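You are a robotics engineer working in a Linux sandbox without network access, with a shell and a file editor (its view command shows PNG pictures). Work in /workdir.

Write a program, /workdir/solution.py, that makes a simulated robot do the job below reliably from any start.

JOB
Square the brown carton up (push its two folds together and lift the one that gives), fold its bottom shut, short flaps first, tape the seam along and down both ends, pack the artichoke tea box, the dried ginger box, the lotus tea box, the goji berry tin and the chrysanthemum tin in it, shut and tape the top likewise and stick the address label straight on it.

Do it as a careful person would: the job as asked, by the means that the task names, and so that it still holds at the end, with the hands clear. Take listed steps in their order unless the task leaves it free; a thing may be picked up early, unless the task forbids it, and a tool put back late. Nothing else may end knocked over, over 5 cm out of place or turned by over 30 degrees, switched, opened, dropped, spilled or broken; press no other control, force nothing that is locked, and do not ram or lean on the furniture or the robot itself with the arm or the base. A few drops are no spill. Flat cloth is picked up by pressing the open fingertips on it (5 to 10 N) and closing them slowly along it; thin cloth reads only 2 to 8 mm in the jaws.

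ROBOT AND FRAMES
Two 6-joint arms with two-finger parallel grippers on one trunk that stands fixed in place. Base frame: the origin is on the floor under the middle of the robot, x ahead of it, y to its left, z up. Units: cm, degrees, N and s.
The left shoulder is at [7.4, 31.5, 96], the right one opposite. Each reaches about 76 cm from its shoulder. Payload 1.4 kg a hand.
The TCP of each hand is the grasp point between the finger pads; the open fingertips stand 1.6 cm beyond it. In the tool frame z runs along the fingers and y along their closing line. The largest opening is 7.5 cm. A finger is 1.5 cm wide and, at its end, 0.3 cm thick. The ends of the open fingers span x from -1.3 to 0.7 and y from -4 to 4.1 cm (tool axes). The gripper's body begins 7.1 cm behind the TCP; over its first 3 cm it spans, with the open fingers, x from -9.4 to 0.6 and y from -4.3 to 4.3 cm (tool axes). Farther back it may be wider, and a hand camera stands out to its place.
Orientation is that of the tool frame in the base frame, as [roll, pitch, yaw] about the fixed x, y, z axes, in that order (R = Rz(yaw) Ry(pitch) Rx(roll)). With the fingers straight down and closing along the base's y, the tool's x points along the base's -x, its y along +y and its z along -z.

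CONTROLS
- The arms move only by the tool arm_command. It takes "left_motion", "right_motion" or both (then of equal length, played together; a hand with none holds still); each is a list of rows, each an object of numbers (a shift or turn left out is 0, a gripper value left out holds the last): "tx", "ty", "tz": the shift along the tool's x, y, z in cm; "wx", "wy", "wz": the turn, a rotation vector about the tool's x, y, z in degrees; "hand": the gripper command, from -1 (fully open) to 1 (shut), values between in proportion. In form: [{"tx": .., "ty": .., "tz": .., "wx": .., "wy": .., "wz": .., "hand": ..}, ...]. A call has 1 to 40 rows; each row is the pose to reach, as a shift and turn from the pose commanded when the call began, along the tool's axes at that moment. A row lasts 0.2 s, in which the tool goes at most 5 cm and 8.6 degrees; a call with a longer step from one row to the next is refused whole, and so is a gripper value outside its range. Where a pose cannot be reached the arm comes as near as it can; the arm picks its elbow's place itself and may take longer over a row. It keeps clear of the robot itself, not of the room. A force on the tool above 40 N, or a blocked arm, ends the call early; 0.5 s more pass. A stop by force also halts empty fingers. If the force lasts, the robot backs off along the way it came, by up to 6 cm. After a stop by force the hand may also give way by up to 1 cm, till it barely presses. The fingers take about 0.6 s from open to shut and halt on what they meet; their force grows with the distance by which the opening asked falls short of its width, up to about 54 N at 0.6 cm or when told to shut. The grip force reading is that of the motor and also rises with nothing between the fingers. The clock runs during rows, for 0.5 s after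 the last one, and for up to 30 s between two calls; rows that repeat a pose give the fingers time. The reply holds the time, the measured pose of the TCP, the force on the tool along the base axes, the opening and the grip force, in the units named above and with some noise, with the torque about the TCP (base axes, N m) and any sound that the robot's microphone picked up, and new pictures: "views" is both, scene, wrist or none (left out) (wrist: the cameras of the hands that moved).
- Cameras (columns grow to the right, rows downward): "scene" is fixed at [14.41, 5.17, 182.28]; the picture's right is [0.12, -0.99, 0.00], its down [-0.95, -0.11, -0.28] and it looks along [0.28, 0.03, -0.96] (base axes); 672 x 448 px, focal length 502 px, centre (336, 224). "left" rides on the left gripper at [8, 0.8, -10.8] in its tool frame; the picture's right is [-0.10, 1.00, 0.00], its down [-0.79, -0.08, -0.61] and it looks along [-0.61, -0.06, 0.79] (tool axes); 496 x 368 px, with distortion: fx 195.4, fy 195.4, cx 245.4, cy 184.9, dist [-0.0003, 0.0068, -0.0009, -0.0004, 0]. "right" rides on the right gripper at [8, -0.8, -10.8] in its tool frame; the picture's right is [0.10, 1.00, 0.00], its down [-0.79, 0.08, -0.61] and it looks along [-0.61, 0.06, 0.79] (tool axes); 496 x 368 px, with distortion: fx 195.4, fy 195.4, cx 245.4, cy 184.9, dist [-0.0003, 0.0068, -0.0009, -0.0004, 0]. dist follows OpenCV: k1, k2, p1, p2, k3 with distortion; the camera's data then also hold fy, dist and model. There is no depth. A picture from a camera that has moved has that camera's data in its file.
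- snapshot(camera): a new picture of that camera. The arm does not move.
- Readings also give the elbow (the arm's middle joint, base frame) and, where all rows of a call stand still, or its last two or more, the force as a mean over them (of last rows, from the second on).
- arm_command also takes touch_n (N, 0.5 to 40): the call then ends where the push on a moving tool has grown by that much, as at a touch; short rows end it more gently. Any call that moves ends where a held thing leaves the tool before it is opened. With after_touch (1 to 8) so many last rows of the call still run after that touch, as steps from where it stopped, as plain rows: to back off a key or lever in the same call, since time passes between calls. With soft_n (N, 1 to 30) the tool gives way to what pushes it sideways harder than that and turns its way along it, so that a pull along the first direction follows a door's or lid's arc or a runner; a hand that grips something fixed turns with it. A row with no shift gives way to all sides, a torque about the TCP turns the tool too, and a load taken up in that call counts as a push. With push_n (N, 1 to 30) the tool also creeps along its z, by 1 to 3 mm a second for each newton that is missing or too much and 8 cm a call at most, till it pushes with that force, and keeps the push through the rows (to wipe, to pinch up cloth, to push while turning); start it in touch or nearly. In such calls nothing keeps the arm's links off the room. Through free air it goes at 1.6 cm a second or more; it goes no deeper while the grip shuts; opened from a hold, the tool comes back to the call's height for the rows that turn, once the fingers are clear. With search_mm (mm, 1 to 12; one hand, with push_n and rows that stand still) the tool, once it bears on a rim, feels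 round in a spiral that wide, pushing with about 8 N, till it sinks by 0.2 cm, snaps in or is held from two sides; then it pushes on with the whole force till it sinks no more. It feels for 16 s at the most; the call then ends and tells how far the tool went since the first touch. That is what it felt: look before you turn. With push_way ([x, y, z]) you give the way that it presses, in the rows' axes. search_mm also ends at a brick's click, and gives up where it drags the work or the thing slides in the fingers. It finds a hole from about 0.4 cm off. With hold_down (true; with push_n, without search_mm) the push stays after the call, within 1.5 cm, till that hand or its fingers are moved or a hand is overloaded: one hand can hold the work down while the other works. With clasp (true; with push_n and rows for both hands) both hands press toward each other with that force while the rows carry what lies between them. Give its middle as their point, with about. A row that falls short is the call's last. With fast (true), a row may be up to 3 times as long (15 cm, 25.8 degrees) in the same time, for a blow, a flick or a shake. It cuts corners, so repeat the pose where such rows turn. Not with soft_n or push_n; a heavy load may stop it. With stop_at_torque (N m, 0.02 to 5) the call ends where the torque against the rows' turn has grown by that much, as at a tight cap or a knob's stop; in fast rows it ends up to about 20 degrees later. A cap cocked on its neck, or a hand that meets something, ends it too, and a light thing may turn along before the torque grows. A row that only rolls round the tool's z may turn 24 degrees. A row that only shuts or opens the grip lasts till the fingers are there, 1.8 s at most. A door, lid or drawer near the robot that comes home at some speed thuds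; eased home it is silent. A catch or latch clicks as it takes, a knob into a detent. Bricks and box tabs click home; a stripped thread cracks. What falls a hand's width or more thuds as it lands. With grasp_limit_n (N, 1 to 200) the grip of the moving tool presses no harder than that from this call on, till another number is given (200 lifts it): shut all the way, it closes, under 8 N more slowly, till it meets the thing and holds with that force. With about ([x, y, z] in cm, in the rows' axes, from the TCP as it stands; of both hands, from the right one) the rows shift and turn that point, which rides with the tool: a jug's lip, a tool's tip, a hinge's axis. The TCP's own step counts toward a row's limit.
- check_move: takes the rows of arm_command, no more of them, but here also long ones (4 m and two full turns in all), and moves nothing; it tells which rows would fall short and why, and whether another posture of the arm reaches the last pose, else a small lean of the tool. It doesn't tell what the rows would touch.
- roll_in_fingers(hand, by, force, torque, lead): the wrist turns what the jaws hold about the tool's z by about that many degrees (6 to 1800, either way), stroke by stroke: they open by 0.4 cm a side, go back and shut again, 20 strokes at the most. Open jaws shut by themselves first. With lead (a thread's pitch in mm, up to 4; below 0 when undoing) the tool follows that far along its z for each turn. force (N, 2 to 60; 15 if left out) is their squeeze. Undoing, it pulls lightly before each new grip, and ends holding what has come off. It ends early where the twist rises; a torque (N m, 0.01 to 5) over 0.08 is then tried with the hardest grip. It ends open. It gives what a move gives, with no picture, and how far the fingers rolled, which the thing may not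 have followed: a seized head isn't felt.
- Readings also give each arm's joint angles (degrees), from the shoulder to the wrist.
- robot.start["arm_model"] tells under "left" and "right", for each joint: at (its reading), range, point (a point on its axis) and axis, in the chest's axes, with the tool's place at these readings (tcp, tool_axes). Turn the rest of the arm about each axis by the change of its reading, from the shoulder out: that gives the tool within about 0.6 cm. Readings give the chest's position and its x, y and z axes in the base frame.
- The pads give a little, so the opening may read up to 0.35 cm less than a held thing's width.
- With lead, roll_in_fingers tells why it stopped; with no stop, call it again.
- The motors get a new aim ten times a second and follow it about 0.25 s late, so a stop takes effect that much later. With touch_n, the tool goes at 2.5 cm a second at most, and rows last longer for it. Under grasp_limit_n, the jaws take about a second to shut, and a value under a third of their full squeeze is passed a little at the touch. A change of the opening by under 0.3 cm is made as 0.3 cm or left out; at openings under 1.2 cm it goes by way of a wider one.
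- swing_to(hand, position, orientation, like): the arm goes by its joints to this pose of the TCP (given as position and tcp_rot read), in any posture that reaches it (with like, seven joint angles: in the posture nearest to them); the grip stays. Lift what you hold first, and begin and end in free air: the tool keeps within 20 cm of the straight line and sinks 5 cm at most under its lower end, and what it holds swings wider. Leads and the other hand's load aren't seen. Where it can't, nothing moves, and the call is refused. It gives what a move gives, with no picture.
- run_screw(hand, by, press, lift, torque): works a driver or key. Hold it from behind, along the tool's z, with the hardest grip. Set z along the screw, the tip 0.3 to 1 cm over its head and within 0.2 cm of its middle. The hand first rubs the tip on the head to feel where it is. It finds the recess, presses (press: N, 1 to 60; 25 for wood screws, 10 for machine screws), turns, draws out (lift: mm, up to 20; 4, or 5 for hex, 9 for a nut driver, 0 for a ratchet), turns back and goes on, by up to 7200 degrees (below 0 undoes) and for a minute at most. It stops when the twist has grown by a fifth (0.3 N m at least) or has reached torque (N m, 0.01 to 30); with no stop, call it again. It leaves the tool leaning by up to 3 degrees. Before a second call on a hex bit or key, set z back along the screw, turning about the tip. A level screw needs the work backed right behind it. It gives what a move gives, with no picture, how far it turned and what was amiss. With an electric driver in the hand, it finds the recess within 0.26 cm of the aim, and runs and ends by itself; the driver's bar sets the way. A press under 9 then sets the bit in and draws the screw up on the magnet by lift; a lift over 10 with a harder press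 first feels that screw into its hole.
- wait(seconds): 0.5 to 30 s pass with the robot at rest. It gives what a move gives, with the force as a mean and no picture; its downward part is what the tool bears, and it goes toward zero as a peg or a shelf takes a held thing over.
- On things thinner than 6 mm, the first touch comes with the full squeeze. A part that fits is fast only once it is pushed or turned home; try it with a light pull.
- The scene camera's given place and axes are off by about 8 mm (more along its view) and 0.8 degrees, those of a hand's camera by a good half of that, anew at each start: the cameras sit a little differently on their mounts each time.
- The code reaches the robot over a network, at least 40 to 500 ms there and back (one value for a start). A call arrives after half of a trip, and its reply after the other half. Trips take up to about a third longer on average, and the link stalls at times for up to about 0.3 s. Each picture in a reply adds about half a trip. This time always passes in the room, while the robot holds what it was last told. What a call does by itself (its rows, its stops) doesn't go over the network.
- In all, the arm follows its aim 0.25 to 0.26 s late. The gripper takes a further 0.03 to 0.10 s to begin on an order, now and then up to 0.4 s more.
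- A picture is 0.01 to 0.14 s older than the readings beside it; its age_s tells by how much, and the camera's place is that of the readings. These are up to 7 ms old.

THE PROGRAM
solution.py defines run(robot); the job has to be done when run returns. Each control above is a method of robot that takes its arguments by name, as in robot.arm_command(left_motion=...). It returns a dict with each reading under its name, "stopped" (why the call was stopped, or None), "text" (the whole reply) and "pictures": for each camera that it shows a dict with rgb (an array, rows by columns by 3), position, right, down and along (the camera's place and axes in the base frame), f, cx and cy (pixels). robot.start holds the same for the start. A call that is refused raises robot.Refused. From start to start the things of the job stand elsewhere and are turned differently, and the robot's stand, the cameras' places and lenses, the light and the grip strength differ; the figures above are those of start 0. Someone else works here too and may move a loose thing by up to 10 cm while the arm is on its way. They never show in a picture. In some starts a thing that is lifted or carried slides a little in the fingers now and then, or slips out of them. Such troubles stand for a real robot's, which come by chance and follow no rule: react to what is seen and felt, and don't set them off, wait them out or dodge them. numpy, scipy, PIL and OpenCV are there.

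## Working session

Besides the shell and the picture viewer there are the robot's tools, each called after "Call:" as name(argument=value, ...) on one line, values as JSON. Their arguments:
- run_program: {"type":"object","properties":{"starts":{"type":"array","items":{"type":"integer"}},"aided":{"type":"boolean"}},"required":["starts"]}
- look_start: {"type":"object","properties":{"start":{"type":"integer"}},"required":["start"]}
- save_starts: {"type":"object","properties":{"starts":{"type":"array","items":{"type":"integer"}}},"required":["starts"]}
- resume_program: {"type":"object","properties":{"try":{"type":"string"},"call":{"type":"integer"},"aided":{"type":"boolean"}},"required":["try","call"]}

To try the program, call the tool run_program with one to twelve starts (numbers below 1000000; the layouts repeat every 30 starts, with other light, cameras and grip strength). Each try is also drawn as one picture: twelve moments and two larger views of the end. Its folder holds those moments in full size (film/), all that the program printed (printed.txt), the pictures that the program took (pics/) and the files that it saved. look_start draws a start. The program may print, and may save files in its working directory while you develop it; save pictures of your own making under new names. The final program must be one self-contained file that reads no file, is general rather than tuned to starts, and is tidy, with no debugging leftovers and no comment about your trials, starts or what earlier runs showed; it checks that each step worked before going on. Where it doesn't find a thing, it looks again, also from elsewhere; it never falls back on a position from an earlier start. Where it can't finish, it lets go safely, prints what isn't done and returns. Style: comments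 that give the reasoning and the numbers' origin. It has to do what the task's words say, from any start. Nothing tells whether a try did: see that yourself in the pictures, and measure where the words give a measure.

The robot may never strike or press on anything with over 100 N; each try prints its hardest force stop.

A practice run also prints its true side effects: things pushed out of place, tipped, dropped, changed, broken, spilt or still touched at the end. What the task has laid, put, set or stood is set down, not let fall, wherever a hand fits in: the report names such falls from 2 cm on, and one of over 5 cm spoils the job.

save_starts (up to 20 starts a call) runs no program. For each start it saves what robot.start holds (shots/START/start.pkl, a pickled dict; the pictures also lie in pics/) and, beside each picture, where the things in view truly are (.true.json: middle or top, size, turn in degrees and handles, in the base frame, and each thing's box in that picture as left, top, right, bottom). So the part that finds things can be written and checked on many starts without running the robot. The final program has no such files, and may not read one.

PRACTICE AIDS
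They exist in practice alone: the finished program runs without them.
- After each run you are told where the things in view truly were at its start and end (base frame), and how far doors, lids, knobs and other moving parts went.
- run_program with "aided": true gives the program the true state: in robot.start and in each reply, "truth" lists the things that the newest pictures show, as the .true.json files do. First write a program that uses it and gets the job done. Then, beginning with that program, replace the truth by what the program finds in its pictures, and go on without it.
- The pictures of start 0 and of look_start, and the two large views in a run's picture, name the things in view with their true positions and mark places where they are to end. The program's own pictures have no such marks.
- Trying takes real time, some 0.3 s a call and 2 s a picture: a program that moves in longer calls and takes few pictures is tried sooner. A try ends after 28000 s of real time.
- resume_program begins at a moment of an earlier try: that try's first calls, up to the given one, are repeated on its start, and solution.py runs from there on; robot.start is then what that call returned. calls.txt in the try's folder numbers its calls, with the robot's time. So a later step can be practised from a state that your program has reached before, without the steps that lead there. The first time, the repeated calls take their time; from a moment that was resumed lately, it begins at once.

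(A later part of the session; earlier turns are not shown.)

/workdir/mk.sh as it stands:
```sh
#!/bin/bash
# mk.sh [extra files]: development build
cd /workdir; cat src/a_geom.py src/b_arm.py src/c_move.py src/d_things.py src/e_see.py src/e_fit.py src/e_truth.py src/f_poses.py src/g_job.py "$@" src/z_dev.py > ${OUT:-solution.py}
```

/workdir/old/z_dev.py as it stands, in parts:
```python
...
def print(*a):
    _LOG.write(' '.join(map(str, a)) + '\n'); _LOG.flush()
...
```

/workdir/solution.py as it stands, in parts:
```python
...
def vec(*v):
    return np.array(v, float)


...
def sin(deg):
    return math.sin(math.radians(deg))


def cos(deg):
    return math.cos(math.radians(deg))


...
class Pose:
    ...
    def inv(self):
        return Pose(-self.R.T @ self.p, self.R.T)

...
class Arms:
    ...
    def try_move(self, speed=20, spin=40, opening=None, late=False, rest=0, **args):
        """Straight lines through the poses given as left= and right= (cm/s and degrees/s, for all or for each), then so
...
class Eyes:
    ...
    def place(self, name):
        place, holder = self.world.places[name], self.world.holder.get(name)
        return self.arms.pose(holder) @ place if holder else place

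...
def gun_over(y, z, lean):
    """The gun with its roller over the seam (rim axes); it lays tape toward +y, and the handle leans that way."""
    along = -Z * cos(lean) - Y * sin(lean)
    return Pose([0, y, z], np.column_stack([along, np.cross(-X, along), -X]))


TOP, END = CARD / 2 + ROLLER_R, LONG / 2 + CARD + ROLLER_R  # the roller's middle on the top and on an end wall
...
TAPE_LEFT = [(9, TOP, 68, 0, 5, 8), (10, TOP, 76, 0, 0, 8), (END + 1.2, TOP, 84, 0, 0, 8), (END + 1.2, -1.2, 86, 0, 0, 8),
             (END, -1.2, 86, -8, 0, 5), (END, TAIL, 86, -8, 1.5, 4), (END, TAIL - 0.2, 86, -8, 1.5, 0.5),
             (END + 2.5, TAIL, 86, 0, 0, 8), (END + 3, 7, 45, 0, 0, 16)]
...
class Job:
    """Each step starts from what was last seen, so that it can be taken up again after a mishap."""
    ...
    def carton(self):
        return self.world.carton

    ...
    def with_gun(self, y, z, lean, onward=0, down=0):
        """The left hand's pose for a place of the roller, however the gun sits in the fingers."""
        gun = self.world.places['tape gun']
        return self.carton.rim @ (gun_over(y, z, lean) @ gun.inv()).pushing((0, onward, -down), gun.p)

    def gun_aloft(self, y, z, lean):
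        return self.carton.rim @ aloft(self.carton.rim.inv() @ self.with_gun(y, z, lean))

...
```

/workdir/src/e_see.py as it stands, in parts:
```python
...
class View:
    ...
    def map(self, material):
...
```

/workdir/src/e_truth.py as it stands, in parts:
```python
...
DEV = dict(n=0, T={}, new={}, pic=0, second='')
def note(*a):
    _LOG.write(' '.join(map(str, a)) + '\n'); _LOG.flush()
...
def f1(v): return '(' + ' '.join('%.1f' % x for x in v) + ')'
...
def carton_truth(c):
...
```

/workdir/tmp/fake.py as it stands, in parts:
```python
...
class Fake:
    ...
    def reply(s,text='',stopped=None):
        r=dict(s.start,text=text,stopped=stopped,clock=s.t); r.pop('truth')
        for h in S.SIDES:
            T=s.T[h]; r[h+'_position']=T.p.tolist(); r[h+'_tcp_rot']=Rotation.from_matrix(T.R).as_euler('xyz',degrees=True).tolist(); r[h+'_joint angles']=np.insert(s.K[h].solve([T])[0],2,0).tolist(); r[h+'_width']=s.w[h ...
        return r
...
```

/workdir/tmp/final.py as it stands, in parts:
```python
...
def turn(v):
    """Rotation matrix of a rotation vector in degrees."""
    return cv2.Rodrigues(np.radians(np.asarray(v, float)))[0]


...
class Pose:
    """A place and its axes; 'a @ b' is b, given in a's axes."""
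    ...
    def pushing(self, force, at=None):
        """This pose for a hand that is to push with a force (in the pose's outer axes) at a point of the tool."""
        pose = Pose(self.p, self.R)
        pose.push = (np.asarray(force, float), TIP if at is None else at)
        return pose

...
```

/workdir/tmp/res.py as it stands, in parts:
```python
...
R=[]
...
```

```bash
cd /workdir; cat src/b_arm.py; sed -n 1,99p src/f_poses.py; cat tmp/gt.py tmp/res.py
```

```text
# ---------------------------------------------------------------- the arms' shape and reach

JOINTS = [0, 1, 3, 4, 5, 6]  # the third of the seven readings belongs to no joint
SQUARE = vec(0, 0, 90, 0, 90, 0)  # the posture with the upper arm upright and the rest pointing ahead
WRIST = vec(-4.45, 0, -16.7)  # where the last two axes cross, in the tool frame (arm model)


def beads(a, b, radius, count):
    """Balls (x, y, z, radius) in a row."""
    return np.c_[np.linspace(a, b, count), np.full(count, radius)]


def hand_balls(opening):
    """The gripper in its tool frame: two wedge-shaped fingers, the body and the camera on its stalk."""
    balls = [beads((8, 0, -10.8), (9, 0, -12.2), 2, 2), beads((1, 0, -13), (6, 0, -13), 1, 3)]
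    for s in (1, -1):
        y = s * opening / 2
        balls += [beads((-0.3, y, 1.1), (-0.3, y + s, -6), 0.8, 5), beads((-1.6, y, -0.8), (-7.6, y + s, -6), 0.8, 5),
                  beads((-8.2, 3.4 * s, -7.8), (-0.7, 3.3 * s, -8.3), 1.6, 4), [(-7.9, 3.4 * s, -7.6, 2.2)]]
    return np.vstack(balls)


class Chain:
    """Kinematics of one arm, from the robot's own arm model. Joint angles come in rows."""

    def __init__(self, start, side):
        model, chest = start['arm_model'][side], np.array(start['chest position'])
        self.zero = np.array(model['at'])[JOINTS]
        self.low, self.high = np.array(model['range'])[JOINTS].T
        self.points = np.array(model['point'])[JOINTS] + chest
        self.axes = np.array([unit(model['axis'][j]) for j in JOINTS])
        self.tcp = Pose(np.array(model['tcp']) + chest, nearest_rotation(np.array(model['tool_axes']).T))
        self.points, self.axes, self.tcp, self.zero = *self.links(SQUARE), self.pose(SQUARE), SQUARE
        _, shoulder, elbow, bend, _, _ = self.points
        wrist = self.tcp @ WRIST
        self.upper, self.fore, self.stub = norm(elbow - shoulder), norm(bend - elbow), norm(wrist - bend)
        self.straight = math.degrees(math.asin((bend - elbow)[2] / self.fore))
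        self.low[2] = self.straight + 10  # the elbow keeps some bend, so that it can still give
        # The links as the scene camera shows them, by the joint that each one follows.
        self.balls = {1: beads(shoulder + 9 * Z, elbow, 4.5, 4),
                      2: beads(elbow + [3, 0, 5], bend, 4, 6),
                      3: beads(wrist + 6 * Z, wrist, 3.6, 2),
                      4: beads(wrist + 3 * X, wrist + 6 * X, 3.4, 2)}

    def frames(self, Q):
        """For each joint, how its link has turned and shifted from the square posture."""
        angles = np.radians(np.atleast_2d(Q) - self.zero)[:, :, None, None]
        R, t, frames = np.eye(3), np.zeros(3), []
        for j, (point, axis) in enumerate(zip(self.points, self.axes)):
            K = np.cross(np.eye(3), axis)
            own = np.eye(3) + np.sin(angles[:, j]) * K + (1 - np.cos(angles[:, j])) * (K @ K)
            t, R = t + (R @ (point - own @ point)[..., None])[..., 0], R @ own
            frames.append((R, t))
        return frames

    def links(self, q):
        frames = self.frames(q)
        return (np.array([R[0] @ point + t[0] for (R, t), point in zip(frames, self.points)]),
                np.array([R[0] @ axis for (R, _), axis in zip(frames, self.axes)]))

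    def poses(self, Q):
        return [Pose(t, R) @ self.tcp for R, t in zip(*self.frames(Q)[-1])]

    def pose(self, q):
        return self.poses(q)[0]

    def solve(self, poses):
        """Joint angles for poses, elbow up. A pose too far away gets a straight elbow."""
        R, wrist = np.array([p.R for p in poses]), np.array([p @ WRIST for p in poses]) - self.points[0]
        base = np.arctan2(wrist[:, 1], wrist[:, 0])
        out = np.c_[np.cos(base), np.sin(base), 0 * base]
        along = R[:, :, 2]
        pitch = np.arctan2(-along[:, 2], (along * out).sum(1))
        sway = np.arcsin(np.clip((along * np.cross(Z, out)).sum(1), -1, 1))
        under = -np.sin(pitch)[:, None] * out - np.cos(pitch)[:, None] * Z
        roll = np.arctan2((np.cross(R[:, :, 0], under) * along).sum(1), (R[:, :, 0] * under).sum(1))
        shoulder = self.points[1] - self.points[0]
        r = np.hypot(*wrist.T[:2]) - shoulder[0] - self.stub * np.cos(pitch)
        z = wrist[:, 2] - shoulder[2] + self.stub * np.sin(pitch)
        bend = np.arccos(np.clip((r * r + z * z - self.upper ** 2 - self.fore ** 2) / (2 * self.upper * self.fore), -1, 1))
        lean = np.arctan2(r, z) - np.arctan2(self.fore * np.sin(bend), self.upper + self.fore * np.cos(bend))
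        elbow = bend + math.radians(self.straight)
        sense = np.sign(self.axes[0, 2])  # the two arms count these three joints as mirror images
        return np.degrees(np.c_[sense * base, lean, elbow, pitch - lean - elbow + np.pi / 2, np.pi / 2 - sense * sway, -sense * roll])

    def margin(self, Q):
        """Degrees left to the nearest joint limit."""
        return np.minimum(Q - self.low, self.high - Q).min(-1)

    def body(self, Q, hand):
        """The arm's balls and those given in the tool frame, as (postures, balls, 4)."""
        frames = self.frames(Q)
        parts = [*self.balls.items(), (5, np.c_[self.tcp @ hand[:, :3], hand[:, 3]])]
        centres = np.concatenate([b[:, :3] @ frames[j][0].transpose(0, 2, 1) + frames[j][1][:, None] for j, b in parts], 1)
        radii = np.concatenate([b[:, 3] for _, b in parts])
        return np.dstack([centres, np.broadcast_to(radii, centres.shape[:2])])


class Block:
    """A box to keep clear of: its middle's pose and its size."""

    def __init__(self, pose, size):
        self.pose, self.half = pose, np.asarray(size, float) / 2

    def gap(self, balls):
        d = abs(self.pose.inv() @ balls[..., :3]) - self.half
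        return (np.linalg.norm(np.maximum(d, 0), axis=-1) + np.minimum(d.max(-1), 0) - balls[..., 3]).min(-1)


def gap_between(a, b):
    """The least gap between two sets of balls, posture by posture."""
    squares = (a[..., :3] ** 2).sum(-1)[:, :, None] + (b[..., :3] ** 2).sum(-1)[:, None] - 2 * a[..., :3] @ b[..., :3].transpose(0, 2, 1)
    return (np.sqrt(np.maximum(squares, 0)) - a[:, :, None, 3] - b[:, None, :, 3]).min((1, 2))


# ---------------------------------------------------------------- how the hands stand for each piece of work
# Each pose is given in the axes of what is worked on. The leans are those that keep the joints
# off their ends and the hand's body and camera off the flaps.

def tips(point, R, force=(0, 0, 0), at=None):
    return tip_at(vec(*point), R).pushing(force, at)


def dragging(floor, side, up=0):
    """A fingertip on the flat carton, near each end of its upper layer. Far out the hand has to
    point ahead; near the robot its camera would then meet the base plate."""
    pitch = np.interp(floor.p[0], [35, 45], [0, 15])
    if side == 'left':
        return floor @ tips((2.5, 7, 0.85 + up), tool(0, pitch, -15))
    return floor @ tips((2.5, -19, 1.2 + up), tool(20, pitch, 15))


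LEFT_FOLD, RIGHT_FOLD = vec(0, 11.26, 0.15), vec(0, -26.8, 0.4)  # fingertips against the flat carton's folds
SPACER = 1.45  # with this opening and the outer finger on the table, the inner one meets the right fold halfway up


def at_left_fold(point, push=0, down=0):
    return tips(point, tool(0, 8, -21), (0, -push, -down))


def at_right_fold(point, shear=FLAT, push=0, down=0, pitch=12):
    """The right fold swings about the far end of its wall."""
    return tips(point + WIDE * vec(0, cos(FLAT) - cos(shear), sin(shear) - sin(FLAT)), tool(0, pitch, 24), (0, push, -down))


def lifting(tilt, flap, along=4.5, hand=None, reach=0):
    """The right hand on the flap of the lying carton's upper wall, seen from the edge that the
    carton stands up about. The flap points at the robot (0) or up (90)."""
    hand = flap if hand is None else hand
    point = turn(tilt * Y) @ vec(-reach, 0, WIDE + 1.5 * CARD) + along * vec(-cos(flap), 0, sin(flap))
    return tips(point, frame(vec(cos(hand), 0, -sin(hand)) * cos(30) + Y * sin(30), -vec(sin(hand), 0, cos(hand))))


def hanging(reach):
    """How the carton is lifted clear: the tilt at which the hand is right over the edge, and how far beyond the edge's
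    final place that should be. Once clear it swings to 75 degrees, which takes the edge back toward the robot."""
    return math.degrees(math.atan2(reach, WIDE + 1.5 * CARD)), 0.75 * (WIDE * sin(75) - reach * cos(75))


def folding_short(side, angle, force=0, off=0):
    """A shut hand pushing a short flap (rim axes). Deeper in, it pushes nearer the hinge."""
    lean = 21 - angle / 11
    R = turn(-lean * X) @ tool(0, 33) if side == 'left' else turn(lean * X) @ tool(90, 20)
    along = max(4.6, 5.8 - 0.65 * (angle / 90) ** 2)
    return tips(on_flap(side, angle, along, 0.5 + off), R, -force * flap_normal(side, angle))


def holding_short(up=0, force=0):
    """The open left hand leans so that one fingertip presses the right flap down and the flank
    of the other the left flap. That spans 9.8 cm, and the gap between the flaps is 7.2."""
    R = turn(-25 * X) @ tool(0, 32)
    return Pose(vec(3.2, -5, up - 0.4) - R @ vec(0, -4.05, 1.6), R).pushing(-force * Z)


BOTH = 3.2  # the opening with which one hand holds both long flaps


def rolling(wall, angle, back=0, force=(0, 0, 0), hand=None, opening=CARD):
    """A hand that pinches a flap and turns with it, so that nothing shoves the carton: the left one for the
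    short flaps, the right one from the end for the long flaps (low for the near one, to pass the end of the
    far one). If it turns less than the flap (hand), it is open and only its outer finger bears on the flap."""
    hand = angle if hand is None else hand
    if wall in ('near', 'far'):
        upright, along = tool(90, 66 if wall == 'near' else 55), -(8 + back / 2) * Y
    else:
        upright, along = tool(0, 33), (1 - back / 2) * X
    face = on_flap(wall, angle, 5.7 + back, CARD / 2 + 0.3 * sin(angle - hand))
    return tips(face - opening / 2 * flap_normal(wall, hand) + along, turn(hand * np.cross(OUT[wall], Z)) @ upright, force)


def pressing(wall, angle=90, force=0):
    return rolling(wall, angle, 0, -force * flap_normal(wall, angle), 0, BOTH)


def holding_near(up=0, force=0):
    return tips((-2.2, 3, 0.45 + up), tool(0, 50), -force * Z)


# The right hand holds the carton against the gun by friction. Near a corner it would be a mere pivot, so it presses
# as nearly in line with the roller as there is room for, and pushes a little against it: (x, y, push along y).
BRACES = dict(right=(3.8, -7.5, -2), top=(5.5, -8, 0), left=(0.5, -7, 3))


def bracing(stretch, up=0, force=0):
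    """The shut hand comes from the far side of the seam, spun so that its wedge points away from the gun."""
    x, y, against = BRACES[stretch]
    return tips((x, y, 0.35 + up), tool(116, 70, 0, 45), (0, against * bool(force), -force))


GUN_GRIP = Pose([-18.5, 3.1, -1], frame([sin(10), 0, -cos(10)], -Y))  # the left hand in the gun's axes


import json,glob,re,sys,numpy as np
for d in sorted(glob.glob('/workdir/runs/%s_start*'%sys.argv[1])):
    D={x['n']:x for x in map(json.loads,open(d+'/dat.jsonl')) if 'r' in x}; o=[]
    for l in open(d+'/log.txt'):
        m=re.search(r'slid\((.*)\)',l)
        if m: s=m[1].split()[4]
        m=re.match(r'(\d+) ran (right|top)',l)
        if m:
            T={t['name']:t for t in D[int(m[1])]['r'].get('truth',[])}; g,c=T.get('red tape gun'),T.get('brown carton')
            if not g or not c: o.append('?'); continue
            second=c['centre'][2]<82; yaw=np.radians((c['yaw']+90+90)%180-90); ex=np.array([np.cos(yaw),np.sin(yaw)])
            x=(np.array(g['centre'][:2])-c['centre'][:2])@ex+(7.675 if second else -7.675)*-1*-1
            o.append(('[%s] '%s)*(m[2]=='right')+'x%.1f t%.0f'%(x,g['tilt']))
    print(d.split('start')[1],' '.join(o))
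"""res.py RUN:STEP ... -> tmp/r.py with the states; prints the calls to resume from"""
import sys,json
R=[]
for a in sys.argv[1:]:
    run,step=a.split(':'); f='/workdir/runs/%s/state.jsonl'%run
    import os
    d=[d for d in map(json.loads,open(f if os.path.exists(f) else '/workdir/runs/%s/dat.jsonl'%run)) if d.get('step')==int(step)][-1]
    R.append(dict(d,run=run)); print(run,d['name'],'call',d['state']['n'])
open('/workdir/tmp/r.py','w').write('\nRESUME = json.loads(%r)\n'%json.dumps(R))
```

```bash
cd /workdir; python3 - <<'E'
import json
D={x['n']:x for x in map(json.loads,open('/workdir/runs/039_start104/dat.jsonl')) if 'r' in x}
for n in (156,157,158,159):
    r=D[n]['r']; print(n,r['clock'],r['left_position'],r['left_tcp_rot'],r['left_wrist_force'],r['left_joint angles'])
    for t in r['truth']:
        if t['name'] in('red tape gun','brown carton'): print('   ',t)
print([t['name'] for t in r['truth']])
E
grep -n "" runs/039_start104/calls.txt | sed -n 158,166p | cut -c1-300
```

```text
156 322.6 [60.92, 16.12, 106.99] [-97.5, 39.3, -143.6] [-2.6, -0.3, 0.2] [-0.7, 29.6, 0.0, 88.7, -19.4, 40.8, 43.7]
    {'name': 'brown carton', 'centre': [40.9, 5.0, 86.6], 'size': [22.0, 10.1, 0.4], 'yaw': -130.0, 'tilt': 90, 'foot_top_z': [81.6, 91.7]}
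    {'name': 'red tape gun', 'centre': [56.8, 13.1, 105.9], 'size': [30.7, 12.5, 5.8], 'yaw': -130.0, 'tilt': 91, 'foot_top_z': [91.3, 120.6], 'handles': [[62.2, 19.5, 110.5]]}
157 326.8 [60.93, 16.13, 106.99] [-97.5, 39.3, -143.6] [-1.8, -0.5, 1.0] [-0.7, 29.6, 0.0, 88.7, -19.4, 40.8, 43.7]
    {'name': 'brown carton', 'centre': [40.9, 5.0, 86.6], 'size': [22.0, 10.1, 0.4], 'yaw': -130.0, 'tilt': 90, 'foot_top_z': [81.6, 91.7]}
    {'name': 'red tape gun', 'centre': [56.8, 13.1, 105.9], 'size': [30.7, 12.5, 5.8], 'yaw': -130.0, 'tilt': 91, 'foot_top_z': [91.3, 120.6], 'handles': [[62.2, 19.5, 110.6]]}
158 335.8 [65.59, 21.81, 108.35] [-95.8, 35.8, -143.2] [-0.8, 0.4, -6.5] [-7.3, 42.2, 0.0, 66.4, -9.9, 33.2, 46.8]
    {'name': 'brown carton', 'centre': [40.9, 5.0, 86.6], 'size': [22.0, 10.1, 0.4], 'yaw': -129.0, 'tilt': 90, 'foot_top_z': [81.6, 91.7]}
    {'name': 'red tape gun', 'centre': [61.6, 19.1, 107.3], 'size': [30.7, 12.5, 5.8], 'yaw': -130.0, 'tilt': 91, 'foot_top_z': [93.2, 121.5], 'handles': [[67.1, 25.7, 111.4]]}
159 338.3 [53.33, 15.71, 112.63] [-151.8, 39.7, 172.4] [-6.6, 0.1, -8.0] [7.6, 38.2, 0.0, 27.1, 74.9, 61.8, 0.0]
    {'name': 'brown carton', 'centre': [40.9, 5.0, 86.6], 'size': [22.0, 10.1, 0.4], 'yaw': -129.0, 'tilt': 90, 'foot_top_z': [81.6, 91.7]}
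    {'name': 'red tape gun', 'centre': [49.0, 14.7, 110.7], 'size': [30.7, 12.5, 5.8], 'yaw': -180.0, 'tilt': 57, 'foot_top_z': [95.3, 126.1], 'handles': [[55.8, 16.2, 117.1]]}
['brown carton', 'artichoke tea box', 'dried ginger box', 'lotus tea box', 'goji berry tin', 'address label', 'brown carton right bottom flap', 'brown carton right wall', 'red tape gun', 'brown carton back bottom flap', 'brown carton front bottom flap', 'brown carton back wall', 'brown carton right top flap', 'brown carton left bottom flap', 'brown carton front top flap', 'brown carton left wall']
158:158 335.8 s arm_command
159:159 338.3 s arm_command
160:160 340.2 s arm_command
161:161 344.4 s arm_command
162:162 346.6 s arm_command
163:163 348.0 s arm_command
164:164 349.8 s arm_command
165:165 351.5 s arm_command
166:166 351.9 s snapshot
```

```bash
cd /workdir; python3 - <<'E'
import json,numpy as np
D={x['n']:x for x in map(json.loads,open('/workdir/runs/039_start104/dat.jsonl')) if 'r' in x}
for n in (5,131,167):
    for t in D[n]['r']['truth']:
        if t['name']=='red tape gun':
            a=np.radians(t['yaw']); d=np.array(t['handles'][0])-t['centre']; print(t, d[0]*np.cos(a)+d[1]*np.sin(a), -d[0]*np.sin(a)+d[1]*np.cos(a), d[2])
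E
cat >> src/e_truth.py <<'E'
def true_roller(job):
    """the true roller in the true rim's axes, the gun's lean and its tilt"""
    t = DEV['T'].get('red tape gun')
    if not t or 'brown carton' not in DEV['T']: return ''
    rim = carton_truth(job.carton).rim; c, h = rim.inv() @ vec(*t['centre']), rim.inv() @ vec(*t['handles'][0]); d = h - c
    own = vec(-9.4, -1.8); lean = math.degrees(math.atan2(d[1], d[2])) - math.degrees(math.atan2(1.8, 9.4))
    r = c + gun_over(0, 0, lean).R @ vec(14.1, -4.9, 0)
    g = job.carton.rim.inv() @ job.eyes.place('tape gun')
    return 'bel%s %.0f true%s %.0f t%.0f' % (f1(g.p), math.degrees(math.atan2(-g.R[1, 0], -g.R[2, 0])), f1(r), lean, t['tilt'])
E
cat > tmp/e1.py <<'E'
_run_gun = Job.run_gun
def run_gun(self, stations, raised=0):
    if stations is not TAPE_LEFT:
        r = _run_gun(self, stations, raised); note(DEV['n'], 'st', true_roller(self), 'raised %.1f' % raised); return r
    for k, (y, z, lean, onward, down, speed) in enumerate(stations):
        ok = self.arms.try_move(left=self.with_gun(y, z + raised, lean, onward, down), speed=speed)
        note(DEV['n'], 'st%d' % k, f1((y, z, lean)), true_roller(self), ok)
    return self.arms.try_move(left=self.gun_aloft(END - 2, TOP + 4, 25), speed=16)
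Job.run_gun = run_gun
ATTEMPTS = 1
E
python3 tmp/res.py 039_start104:4 039_start92:4 039_start98:13 039_start104:13; (cat tmp/r.py tmp/e1.py; echo "_steps=Job.steps
Job.steps=lambda s:[(n,f) for k,(n,f) in enumerate(_steps(s))][:5 if DEV['n']<200 else 14]") > tmp/r2.py; ./mk.sh tmp/r2.py; grep -n "^def run" solution.py
```

```text
{'name': 'red tape gun', 'centre': [39.3, 34.0, 76.9], 'size': [30.7, 12.5, 5.8], 'yaw': -90.0, 'tilt': 0, 'foot_top_z': [74.0, 79.8], 'handles': [[37.6, 43.4, 76.9]]} -9.399999999999999 -1.699999999999995 0.0
{'name': 'red tape gun', 'centre': [39.3, 34.0, 76.9], 'size': [30.7, 12.5, 5.8], 'yaw': -90.0, 'tilt': 0, 'foot_top_z': [74.0, 79.8], 'handles': [[37.6, 43.4, 76.9]]} -9.399999999999999 -1.699999999999995 0.0
{'name': 'red tape gun', 'centre': [39.4, 34.6, 76.9], 'size': [30.7, 12.5, 5.8], 'yaw': -89.0, 'tilt': 0, 'foot_top_z': [74.0, 79.8], 'handles': [[37.5, 43.9, 76.9]]} -9.331743137185274 -1.7374032409304045 0.0
039_start104 taping the bottom call 128
039_start92 taping the bottom call 128
039_start98 taping the top call 404
039_start104 taping the top call 489
2422:def run_gun(self, stations, raised=0):
2467:def run(robot):
```

Call:
resume_program(try="039_start104", call=128, aided=true)

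```text
start 104: the program ran to its end; ended at 385 s after 58 calls; force stops 0; side effects: none; picture: runs/040_start104/film.png
truly, at the start (base frame, cm): brown carton middle [41.4, 4.5, 74.2], turned -88.0 degrees; artichoke tea box middle [65.0, 36.5, 76.8], turned -90.0 degrees; brown carton inside top [36.9, 4.4, 81.8], turned -88.0 degrees; dried ginger box middle [57.6, 36.5, 76.8], turned -90.0 degrees; lotus tea box middle [50.2, 36.5, 76.8], turned -90.0 degrees; goji berry tin middle [62.8, 25.7, 76.8], turned -90.0 degrees; chrysanthemum tin middle [52.8, 25.7, 76.8], turned -90.0 degrees; address label middle [55.2, -31.3, 81.5], turned -78.0 degrees; red tape gun middle [39.3, 34.0, 76.9], turned -90.0 degrees; brown carton back bottom flap middle [33.1, -10.8, 75.1], turned to 0.0 degrees (shut 90.0, open 0.0); brown carton front bottom flap middle [32.5, 4.2, 74.2], turned to 0.0 degrees (shut 90.0, open 0.0); brown carton left bottom flap middle [32.8, 7.7, 74.8], turned to 0.0 degrees (shut 90.0, open 0.0); brown carton back wall middle [42.0, -10.4, 75.1], turned to 178.0 degrees (shut 90.0, open 0.0); brown carton left wall middle [41.3, 8.0, 74.8], turned to 2.0 degrees (shut 90.0, open 0.0); herb order board middle [57.8, 31.5, 74.4], turned -90.0 degrees; brown carton back top flap middle [50.8, -10.1, 75.1], turned to 0.0 degrees (shut 90.0, open 0.0)
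truly, at the end (base frame, cm): brown carton middle [40.9, 5.0, 86.6], turned -129.0 degrees; artichoke tea box middle [65.0, 36.5, 76.8], turned -90.0 degrees; brown carton inside top [46.8, 0.1, 91.1], turned -129.0 degrees; dried ginger box middle [57.6, 36.5, 76.8], turned -90.0 degrees; lotus tea box middle [50.2, 36.5, 76.8], turned -90.0 degrees; goji berry tin middle [62.8, 25.7, 76.8], turned -90.0 degrees; chrysanthemum tin middle [52.8, 25.7, 76.8], turned -90.0 degrees; address label middle [55.2, -31.3, 81.5], turned -78.0 degrees; red tape gun middle [39.3, 34.7, 76.9], turned -89.0 degrees; brown carton right wall middle [39.5, -8.7, 86.6], turned to 88.0 degrees (shut 90.0, open 0.0); brown carton right bottom flap middle [42.1, -5.9, 91.3], turned to 90.0 degrees (shut 90.0, open 0.0); brown carton right top flap middle [39.5, -8.7, 78.2], turned to 0.0 degrees (shut 90.0, open 0.0); label feeder middle [57.8, -30.7, 77.7], turned -78.0 degrees; brown carton front bottom flap middle [43.8, 2.6, 91.7], turned to 90.3 degrees (shut 90.0, open 0.0); brown carton back bottom flap middle [49.5, -2.7, 91.7], turned to 90.3 degrees (shut 90.0, open 0.0); brown carton left bottom flap middle [51.2, 5.7, 91.3], turned to 90.0 degrees (shut 90.0, open 0.0)
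truly, parts that move: brown carton back bottom flap turns from 90 (shut) to 0 (open) degrees: 0 at the start, -20.9 to 90.3 on the way, 90.3 at the end; brown carton front bottom flap turns from 90 (shut) to 0 (open) degrees: 0 at the start, -1 to 90.3 on the way, 90.3 at the end; brown carton left bottom flap turns from 90 (shut) to 0 (open) degrees: 0 at the start, 0 to 126.4 on the way, 90 at the end; brown carton back wall turns from 90 (shut) to 0 (open) degrees: 178 at the start, 45 to 178 on the way, 92 at the end; brown carton left wall turns from 90 (shut) to 0 (open) degrees: 2 at the start, 2 to 135 on the way, 88 at the end; brown carton back top flap turns from 90 (shut) to 0 (open) degrees: 0 at the start, -1.4 to 5.5 on the way, -0.4 at the end; brown carton left top flap turns from 90 (shut) to 0 (open) degrees: 0 at the start, 0 to 1.9 on the way, 1.2 at the end; brown carton front top flap turns from 90 (shut) to 0 (open) degrees: 0 at the start, -1 to 4.6 on the way, 1.6 at the end
```

Call:
resume_program(try="039_start92", call=128, aided=true)

```text
start 92: the program ran to its end; ended at 324 s after 58 calls; force stops 0; side effects: none; picture: runs/041_start92/film.png
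truly, at the start (base frame, cm): brown carton middle [41.8, 1.0, 74.2], turned -90.0 degrees; artichoke tea box middle [49.6, 37.0, 76.8], turned -5.0 degrees; brown carton inside top [37.3, 1.0, 81.8], turned -90.0 degrees; dried ginger box middle [49.0, 29.6, 76.8], turned -5.0 degrees; lotus tea box middle [48.4, 22.2, 76.8], turned -5.0 degrees; goji berry tin middle [60.2, 33.9, 76.8], turned -5.0 degrees; chrysanthemum tin middle [59.4, 23.9, 76.8], turned -5.0 degrees; address label middle [52.7, -31.5, 81.5], turned -90.0 degrees; brown carton right bottom flap middle [33.3, -17.5, 74.4], turned to -0.0 degrees (shut 90.0, open 0.0); label feeder middle [55.3, -31.5, 77.7], turned -90.0 degrees; brown carton right wall middle [41.8, -17.5, 74.4], turned to 2.0 degrees (shut 90.0, open 0.0); brown carton back bottom flap middle [32.9, -14.0, 75.1], turned to 0.0 degrees (shut 90.0, open 0.0); water cooler cool paddle middle [59.4, 59.5, 80.1], turned to -0.0 degrees (shut 0.0, open 22.0); brown carton back wall middle [41.8, -14.0, 75.1], turned to 178.0 degrees (shut 90.0, open 0.0); red tape gun middle [34.3, 29.0, 76.9], turned -90.0 degrees; brown carton back top flap middle [50.7, -14.0, 75.1], turned to 0.0 degrees (shut 90.0, open 0.0)
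truly, at the end (base frame, cm): brown carton middle [39.0, 4.6, 86.6], turned -129.0 degrees; artichoke tea box middle [49.6, 37.0, 76.8], turned -5.0 degrees; brown carton inside top [44.9, -0.3, 91.1], turned -129.0 degrees; dried ginger box middle [49.0, 29.6, 76.8], turned -5.0 degrees; lotus tea box middle [48.4, 22.2, 76.8], turned -5.0 degrees; goji berry tin middle [60.2, 33.9, 76.8], turned -5.0 degrees; chrysanthemum tin middle [59.4, 23.9, 76.8], turned -5.0 degrees; address label middle [52.7, -31.5, 81.5], turned -90.0 degrees; red tape gun middle [35.6, 29.2, 76.9], turned -89.0 degrees; brown carton right wall middle [37.8, -9.1, 86.6], turned to 88.6 degrees (shut 90.0, open 0.0); brown carton right bottom flap middle [40.2, -6.2, 91.3], turned to 90.0 degrees (shut 90.0, open 0.0); brown carton front bottom flap middle [41.9, 2.2, 91.7], turned to 90.3 degrees (shut 90.0, open 0.0); brown carton left bottom flap middle [49.4, 5.4, 91.3], turned to 90.0 degrees (shut 90.0, open 0.0); herb order board middle [54.0, 29.4, 74.4], turned -5.0 degrees; brown carton left wall middle [51.9, 8.3, 86.6], turned to 88.6 degrees (shut 90.0, open 0.0); brown carton right top flap middle [37.7, -9.1, 78.2], turned to 0.0 degrees (shut 90.0, open 0.0)
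truly, parts that move: brown carton right bottom flap turns from 90 (shut) to 0 (open) degrees: -0 at the start, -0 to 131.1 on the way, 90 at the end; brown carton right wall turns from 90 (shut) to 0 (open) degrees: 2 at the start, 2 to 135 on the way, 88.6 at the end; brown carton back bottom flap turns from 90 (shut) to 0 (open) degrees: 0 at the start, -22.7 to 90.3 on the way, 90.3 at the end; water cooler cool paddle turns from 0 (shut) to 22 (open) degrees: -0 at the start, -0 to -0 on the way, -0 at the end; brown carton back wall turns from 90 (shut) to 0 (open) degrees: 178 at the start, 45 to 178 on the way, 91.4 at the end; brown carton back top flap turns from 90 (shut) to 0 (open) degrees: 0 at the start, -0.2 to 4 on the way, -0.1 at the end; brown carton left bottom flap turns from 90 (shut) to 0 (open) degrees: 0 at the start, 0 to 129 on the way, 90 at the end; brown carton left wall turns from 90 (shut) to 0 (open) degrees: 2 at the start, 2 to 135 on the way, 88.6 at the end
```

```bash
cd /workdir; for r in 040_start104 041_start92; do grep -E " st|heard|tail|tape [0-9]|slid" runs/$r/log.txt | cut -c1-170; echo; done
```

```text
142  see tape g q0.79/130  slid(0.0 -0.1 0.2 -0.2 -0.4 0.1)
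   >> 143  heard: rip
   >> 144  heard: rip, rip, snap
152  see tape g q0.69/123  slid(0.0 -0.1 0.3 -0.5 -0.7 0.4)
   >> 154  heard: rip, rip, rip
155 st bel(-0.0 -9.9 1.5) 9 true(-0.5 -9.7 1.4) 9 t90 raised 0.0
   >> 157  heard: rip, rip, rip, rip
157 st bel(0.3 8.7 1.1) 50 true(-0.6 8.9 1.4) 50 t91 raised 0.1
159 st0 (9.0 1.4 68.0) bel(0.3 9.3 1.2) 66 true(-0.6 9.5 1.5) 66 t91 True
160 st1 (10.0 1.4 76.0) bel(0.1 10.2 1.6) 75 true(-0.7 10.6 1.8) 75 t91 True
161 st2 (13.8 1.4 84.0) bel(0.2 13.9 1.7) 82 true(-0.7 14.2 1.8) 82 t92 True
162 st3 (13.8 -1.2 86.0) bel(0.3 13.9 -0.7) 84 true(-0.7 14.2 -0.8) 83 t92 True
163 st4 (12.6 -1.2 86.0) bel(-0.7 11.9 -1.1) 84 true(-1.1 12.9 -1.2) 84 t92 True
164 st5 (12.6 -5.5 86.0) bel(-0.6 11.9 -5.7) 84 true(-0.7 12.6 -5.6) 84 t91 True
165 st6 (12.6 -5.7 86.0) bel(-0.6 11.9 -5.9) 84 true(-0.7 12.6 -5.7) 84 t91 True
166 st7 (15.1 -5.5 86.0) bel(-0.0 15.3 -5.1) 84 true(-0.3 15.5 -5.1) 83 t92 True
   >> 167  heard: snap
167 st8 (15.6 7.0 45.0) bel(0.3 16.1 7.2) 44 true(-0.2 16.7 7.3) 44 t91 True
  tail right 888989998991011
  tail left 000000000000000
tape 7887777777677777777776 000000 889889

142  see tape g q0.79/138  slid(0.1 0.0 -0.0 0.0 -0.4 0.4)
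   >> 143  heard: rip
   >> 144  heard: rip, rip, snap
152  see tape g q0.79/122  slid(0.1 0.0 0.1 0.0 -0.7 0.6)
   >> 154  heard: rip, rip
   >> 155  heard: rip
155 st bel(0.2 -10.3 1.5) 10 true(0.0 -10.1 1.5) 10 t90 raised 0.0
   >> 157  heard: rip, rip, rip, rip
157 st bel(0.1 8.8 0.6) 50 true(0.5 8.5 1.4) 51 t90 raised 0.1
159 st0 (9.0 1.4 68.0) bel(0.1 9.4 0.5) 66 true(0.6 9.3 1.4) 67 t90 True
160 st1 (10.0 1.4 76.0) bel(0.0 10.2 1.5) 74 true(0.6 10.4 2.3) 76 t91 True
161 st2 (13.8 1.4 84.0) bel(0.0 13.9 1.6) 82 true(0.8 14.1 2.6) 83 t92 True
162 st3 (13.8 -1.2 86.0) bel(0.1 13.9 -1.0) 84 true(0.9 14.2 -0.1) 85 t91 True
   >> 163  heard: rip
163 st4 (12.6 -1.2 86.0) bel(-2.5 8.6 0.5) 90 true(0.6 8.8 1.5) 91 t89 True
164 st5 (12.6 -5.5 86.0) bel(-2.6 8.6 -0.0) 96 true(0.9 8.8 1.7) 98 t88 True
165 st6 (12.6 -5.7 86.0) bel(-2.6 8.6 0.0) 96 true(0.9 8.8 1.5) 98 t88 True
166 st7 (15.1 -5.5 86.0) bel(0.0 15.0 -5.2) 85 true(1.1 15.2 -4.3) 86 t91 True
167 st8 (15.6 7.0 45.0) bel(0.1 16.0 7.1) 44 true(0.3 15.8 7.7) 45 t91 True
   >> 168  heard: snap
  tail right 888888787771011
  tail left 544000000000000
tape 6777766666666666666665 410400 888788
```

```bash
cd /workdir; cat > tmp/e1.py <<'E'
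_run_gun = Job.run_gun
def run_gun(self, stations, raised=0):
    if stations is not TAPE_LEFT:
        r = _run_gun(self, stations, raised); note(DEV['n'], 'st', true_roller(self), 'raised %.1f' % raised); return r
    arms = self.arms
    def g(y, z, lean, onward=0, down=0, yaw=0):
        gun = self.world.places['tape gun']; o = gun_over(y, z, lean); o = Pose(o.p, turn(yaw * Z) @ o.R)
        return self.carton.rim @ (o @ gun.inv()).pushing((0, onward, -down), gun.p)
    arms.try_move(left=[g(9, TOP, 60, 0, 5), g(9, TOP + 1, 60), g(END + 3, 13, 45)], speed=10)
    for lean, push, yaw in ((86, 8, 0), (86, 11, 0), (93, 8, 0), (86, 8, 4), (86, 8, -4), (86, 5, 0), (80, 8, 0), (86, 8, 0)):
        note('-- lean', lean, 'push', push, 'yaw', yaw)
        arms.try_move(left=[g(END + 2, 4, 75, yaw=yaw), g(END + 1.2, -2, lean, yaw=yaw)], speed=12)
        arms.try_move(left=[g(END, -2, lean, -push, yaw=yaw), g(END, -7, lean, -push, 1.5, yaw)], speed=(5, 4))
        T = DEV['T']
        note(DEV['n'], 'st', true_roller(self), 'yaw gun', T['red tape gun']['yaw'], 'carton', T['brown carton']['yaw'], f1(self.carton.rim.R.T @ arms.reply['left_wrist_force']), arms.reply['left_joint angles'])
        arms.try_move(left=[g(END + 2.5, -7, lean, yaw=yaw), g(END + 3, 7, 45)], speed=(8, 16))
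    return self.arms.try_move(left=self.gun_aloft(END - 2, TOP + 4, 25), speed=16)
Job.run_gun = run_gun
ATTEMPTS = 1
E
(cat tmp/r.py tmp/e1.py; echo "_steps=Job.steps
Job.steps=lambda s:[(n,f) for k,(n,f) in enumerate(_steps(s))][:5 if DEV['n']<200 else 14]") > tmp/r2.py; ./mk.sh tmp/r2.py
```

```text
(no output)
```

Call:
resume_program(try="039_start104", call=128, aided=true)

```text
start 104: the program ran to its end; ended at 456 s after 74 calls; force stops 0; side effects: none; picture: runs/042_start104/film.png
truly, at the start (base frame, cm): brown carton middle [41.4, 4.5, 74.2], turned -88.0 degrees; artichoke tea box middle [65.0, 36.5, 76.8], turned -90.0 degrees; brown carton inside top [36.9, 4.4, 81.8], turned -88.0 degrees; dried ginger box middle [57.6, 36.5, 76.8], turned -90.0 degrees; lotus tea box middle [50.2, 36.5, 76.8], turned -90.0 degrees; goji berry tin middle [62.8, 25.7, 76.8], turned -90.0 degrees; chrysanthemum tin middle [52.8, 25.7, 76.8], turned -90.0 degrees; address label middle [55.2, -31.3, 81.5], turned -78.0 degrees; red tape gun middle [39.3, 34.0, 76.9], turned -90.0 degrees; brown carton back bottom flap middle [33.1, -10.8, 75.1], turned to 0.0 degrees (shut 90.0, open 0.0); brown carton front bottom flap middle [32.5, 4.2, 74.2], turned to 0.0 degrees (shut 90.0, open 0.0); brown carton left bottom flap middle [32.8, 7.7, 74.8], turned to 0.0 degrees (shut 90.0, open 0.0); brown carton back wall middle [42.0, -10.4, 75.1], turned to 178.0 degrees (shut 90.0, open 0.0); brown carton left wall middle [41.3, 8.0, 74.8], turned to 2.0 degrees (shut 90.0, open 0.0); herb order board middle [57.8, 31.5, 74.4], turned -90.0 degrees; brown carton back top flap middle [50.8, -10.1, 75.1], turned to 0.0 degrees (shut 90.0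, open 0.0)
truly, at the end (base frame, cm): brown carton middle [39.6, 4.2, 86.6], turned -126.0 degrees; artichoke tea box middle [65.0, 36.5, 76.8], turned -90.0 degrees; brown carton inside top [45.8, -0.3, 91.1], turned -126.0 degrees; dried ginger box middle [57.6, 36.5, 76.8], turned -90.0 degrees; lotus tea box middle [50.2, 36.5, 76.8], turned -90.0 degrees; goji berry tin middle [62.8, 25.7, 76.8], turned -90.0 degrees; chrysanthemum tin middle [52.8, 25.7, 76.8], turned -90.0 degrees; address label middle [55.2, -31.3, 81.5], turned -78.0 degrees; red tape gun middle [39.3, 35.0, 76.9], turned -89.0 degrees; brown carton right wall middle [39.2, -9.6, 86.6], turned to 88.1 degrees (shut 90.0, open 0.0); brown carton right bottom flap middle [41.5, -6.5, 91.3], turned to 90.0 degrees (shut 90.0, open 0.0); brown carton right top flap middle [39.2, -9.6, 78.2], turned to 0.0 degrees (shut 90.0, open 0.0); label feeder middle [57.8, -30.7, 77.7], turned -78.0 degrees; brown carton front bottom flap middle [42.7, 2.0, 91.7], turned to 90.1 degrees (shut 90.0, open 0.0); brown carton back bottom flap middle [48.7, -2.9, 91.7], turned to 90.3 degrees (shut 90.0, open 0.0); brown carton left bottom flap middle [49.9, 5.6, 91.3], turned to 90.0 degrees (shut 90.0, open 0.0)
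truly, parts that move: brown carton back bottom flap turns from 90 (shut) to 0 (open) degrees: 0 at the start, 0 to 90.3 on the way, 90.3 at the end; brown carton front bottom flap turns from 90 (shut) to 0 (open) degrees: 0 at the start, 0 to 90.3 on the way, 90.1 at the end; brown carton left bottom flap turns from 90 (shut) to 0 (open) degrees: 0 at the start, 0 to 90 on the way, 90 at the end; brown carton back wall turns from 90 (shut) to 0 (open) degrees: 178 at the start, 91.9 to 178 on the way, 91.9 at the end; brown carton left wall turns from 90 (shut) to 0 (open) degrees: 2 at the start, 2 to 88.1 on the way, 88.1 at the end; brown carton back top flap turns from 90 (shut) to 0 (open) degrees: 0 at the start, 0 to 0 on the way, 0 at the end; brown carton right bottom flap turns from 90 (shut) to 0 (open) degrees: 90 at the start, 90 to 90 on the way, 90 at the end; brown carton right wall turns from 90 (shut) to 0 (open) degrees: 88 at the start, 88 to 88.1 on the way, 88.1 at the end
```

```bash
cd /workdir; for r in 042_start104; do grep -E "^--| st|heard|tail|tape [0-9]|slid|Error" runs/$r/log.txt | cut -c1-190; echo; done
```

```text
142  see tape g q0.77/130  slid(0.1 -0.1 0.2 -0.0 -0.2 0.2)
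   >> 143  heard: rip
   >> 144  heard: rip, rip, snap
152  see tape g q0.73/121  slid(0.1 -0.1 0.3 -0.1 -0.4 0.4)
   >> 154  heard: rip, rip, rip
155 st bel(-0.0 -10.1 1.5) 10 true(-0.6 -9.7 1.4) 9 t90 raised 0.0
   >> 157  heard: rip, rip, rip, rip
157 st bel(0.3 8.7 1.1) 50 true(-0.6 8.7 1.4) 50 t91 raised 0.0
   >> 159  heard: snap
-- lean 86 push 8 yaw 0
161 st bel(-0.7 11.9 -7.2) 84 true(-0.6 12.6 -7.0) 85 t91 yaw gun -133.0 carton -129.0 (-5.6 -0.7 -1.5) [-9.4, 72.2, 0.0, 66.0, -47.6, 26.5, 83.9]
-- lean 86 push 11 yaw 0
   >> 164  heard: rip
164 st bel(-1.4 11.0 -7.1) 84 true(1.1 12.7 -7.0) 85 t91 yaw gun -135.0 carton -126.0 (-2.5 4.9 -2.8) [-8.9, 72.0, 0.0, 66.0, -46.9, 24.8, 83.8]
   >> 165  heard: snap
-- lean 93 push 8 yaw 0
   >> 167  heard: rip, rip
167 st bel(-1.3 11.1 -7.6) 90 true(1.2 12.6 -7.7) 90 t91 yaw gun -135.0 carton -126.0 (-3.9 0.3 0.2) [-9.2, 78.6, 0.0, 61.3, -52.0, 24.9, 92.1]
   >> 168  heard: snap
-- lean 86 push 8 yaw 4
   >> 170  heard: rip, rip
170 st bel(-1.2 11.1 -7.2) 85 true(0.2 12.7 -7.2) 85 t91 yaw gun -131.0 carton -126.0 (-2.7 3.2 -2.6) [-9.7, 68.1, 0.0, 75.5, -52.7, 28.5, 84.2]
   >> 171  heard: snap
-- lean 86 push 8 yaw -4
   >> 173  heard: rip, rip
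173 st bel(-1.1 11.1 -7.3) 84 true(2.2 12.6 -7.3) 85 t91 yaw gun -139.0 carton -126.0 (4.8 9.9 -7.2) [-8.0, 77.1, 0.0, 55.4, -41.6, 22.2, 83.7]
   >> 174  heard: snap
-- lean 86 push 5 yaw 0
   >> 176  heard: rip
176 st bel(-1.0 11.2 -7.3) 84 true(1.3 12.7 -7.2) 85 t91 yaw gun -135.0 carton -126.0 (-2.4 0.3 -2.1) [-8.9, 72.1, 0.0, 66.4, -47.5, 25.7, 83.6]
   >> 177  heard: snap
-- lean 80 push 8 yaw 0
179 st bel(-1.6 10.5 -7.0) 80 true(1.0 12.7 -7.0) 80 t90 yaw gun -138.0 carton -126.0 (4.0 8.7 -6.9) [-8.2, 66.8, 0.0, 70.2, -42.9, 25.0, 76.8]
-- lean 86 push 8 yaw 0
182 st bel(-1.6 10.4 -7.2) 85 true(1.2 12.7 -7.3) 85 t91 yaw gun -139.0 carton -126.0 (0.5 4.9 -4.0) [-8.4, 72.3, 0.0, 66.0, -46.8, 24.2, 84.0]
  tail right 899999988881000
  tail left 000455555550000
tape 7778777777777787777777 055045 999999
```

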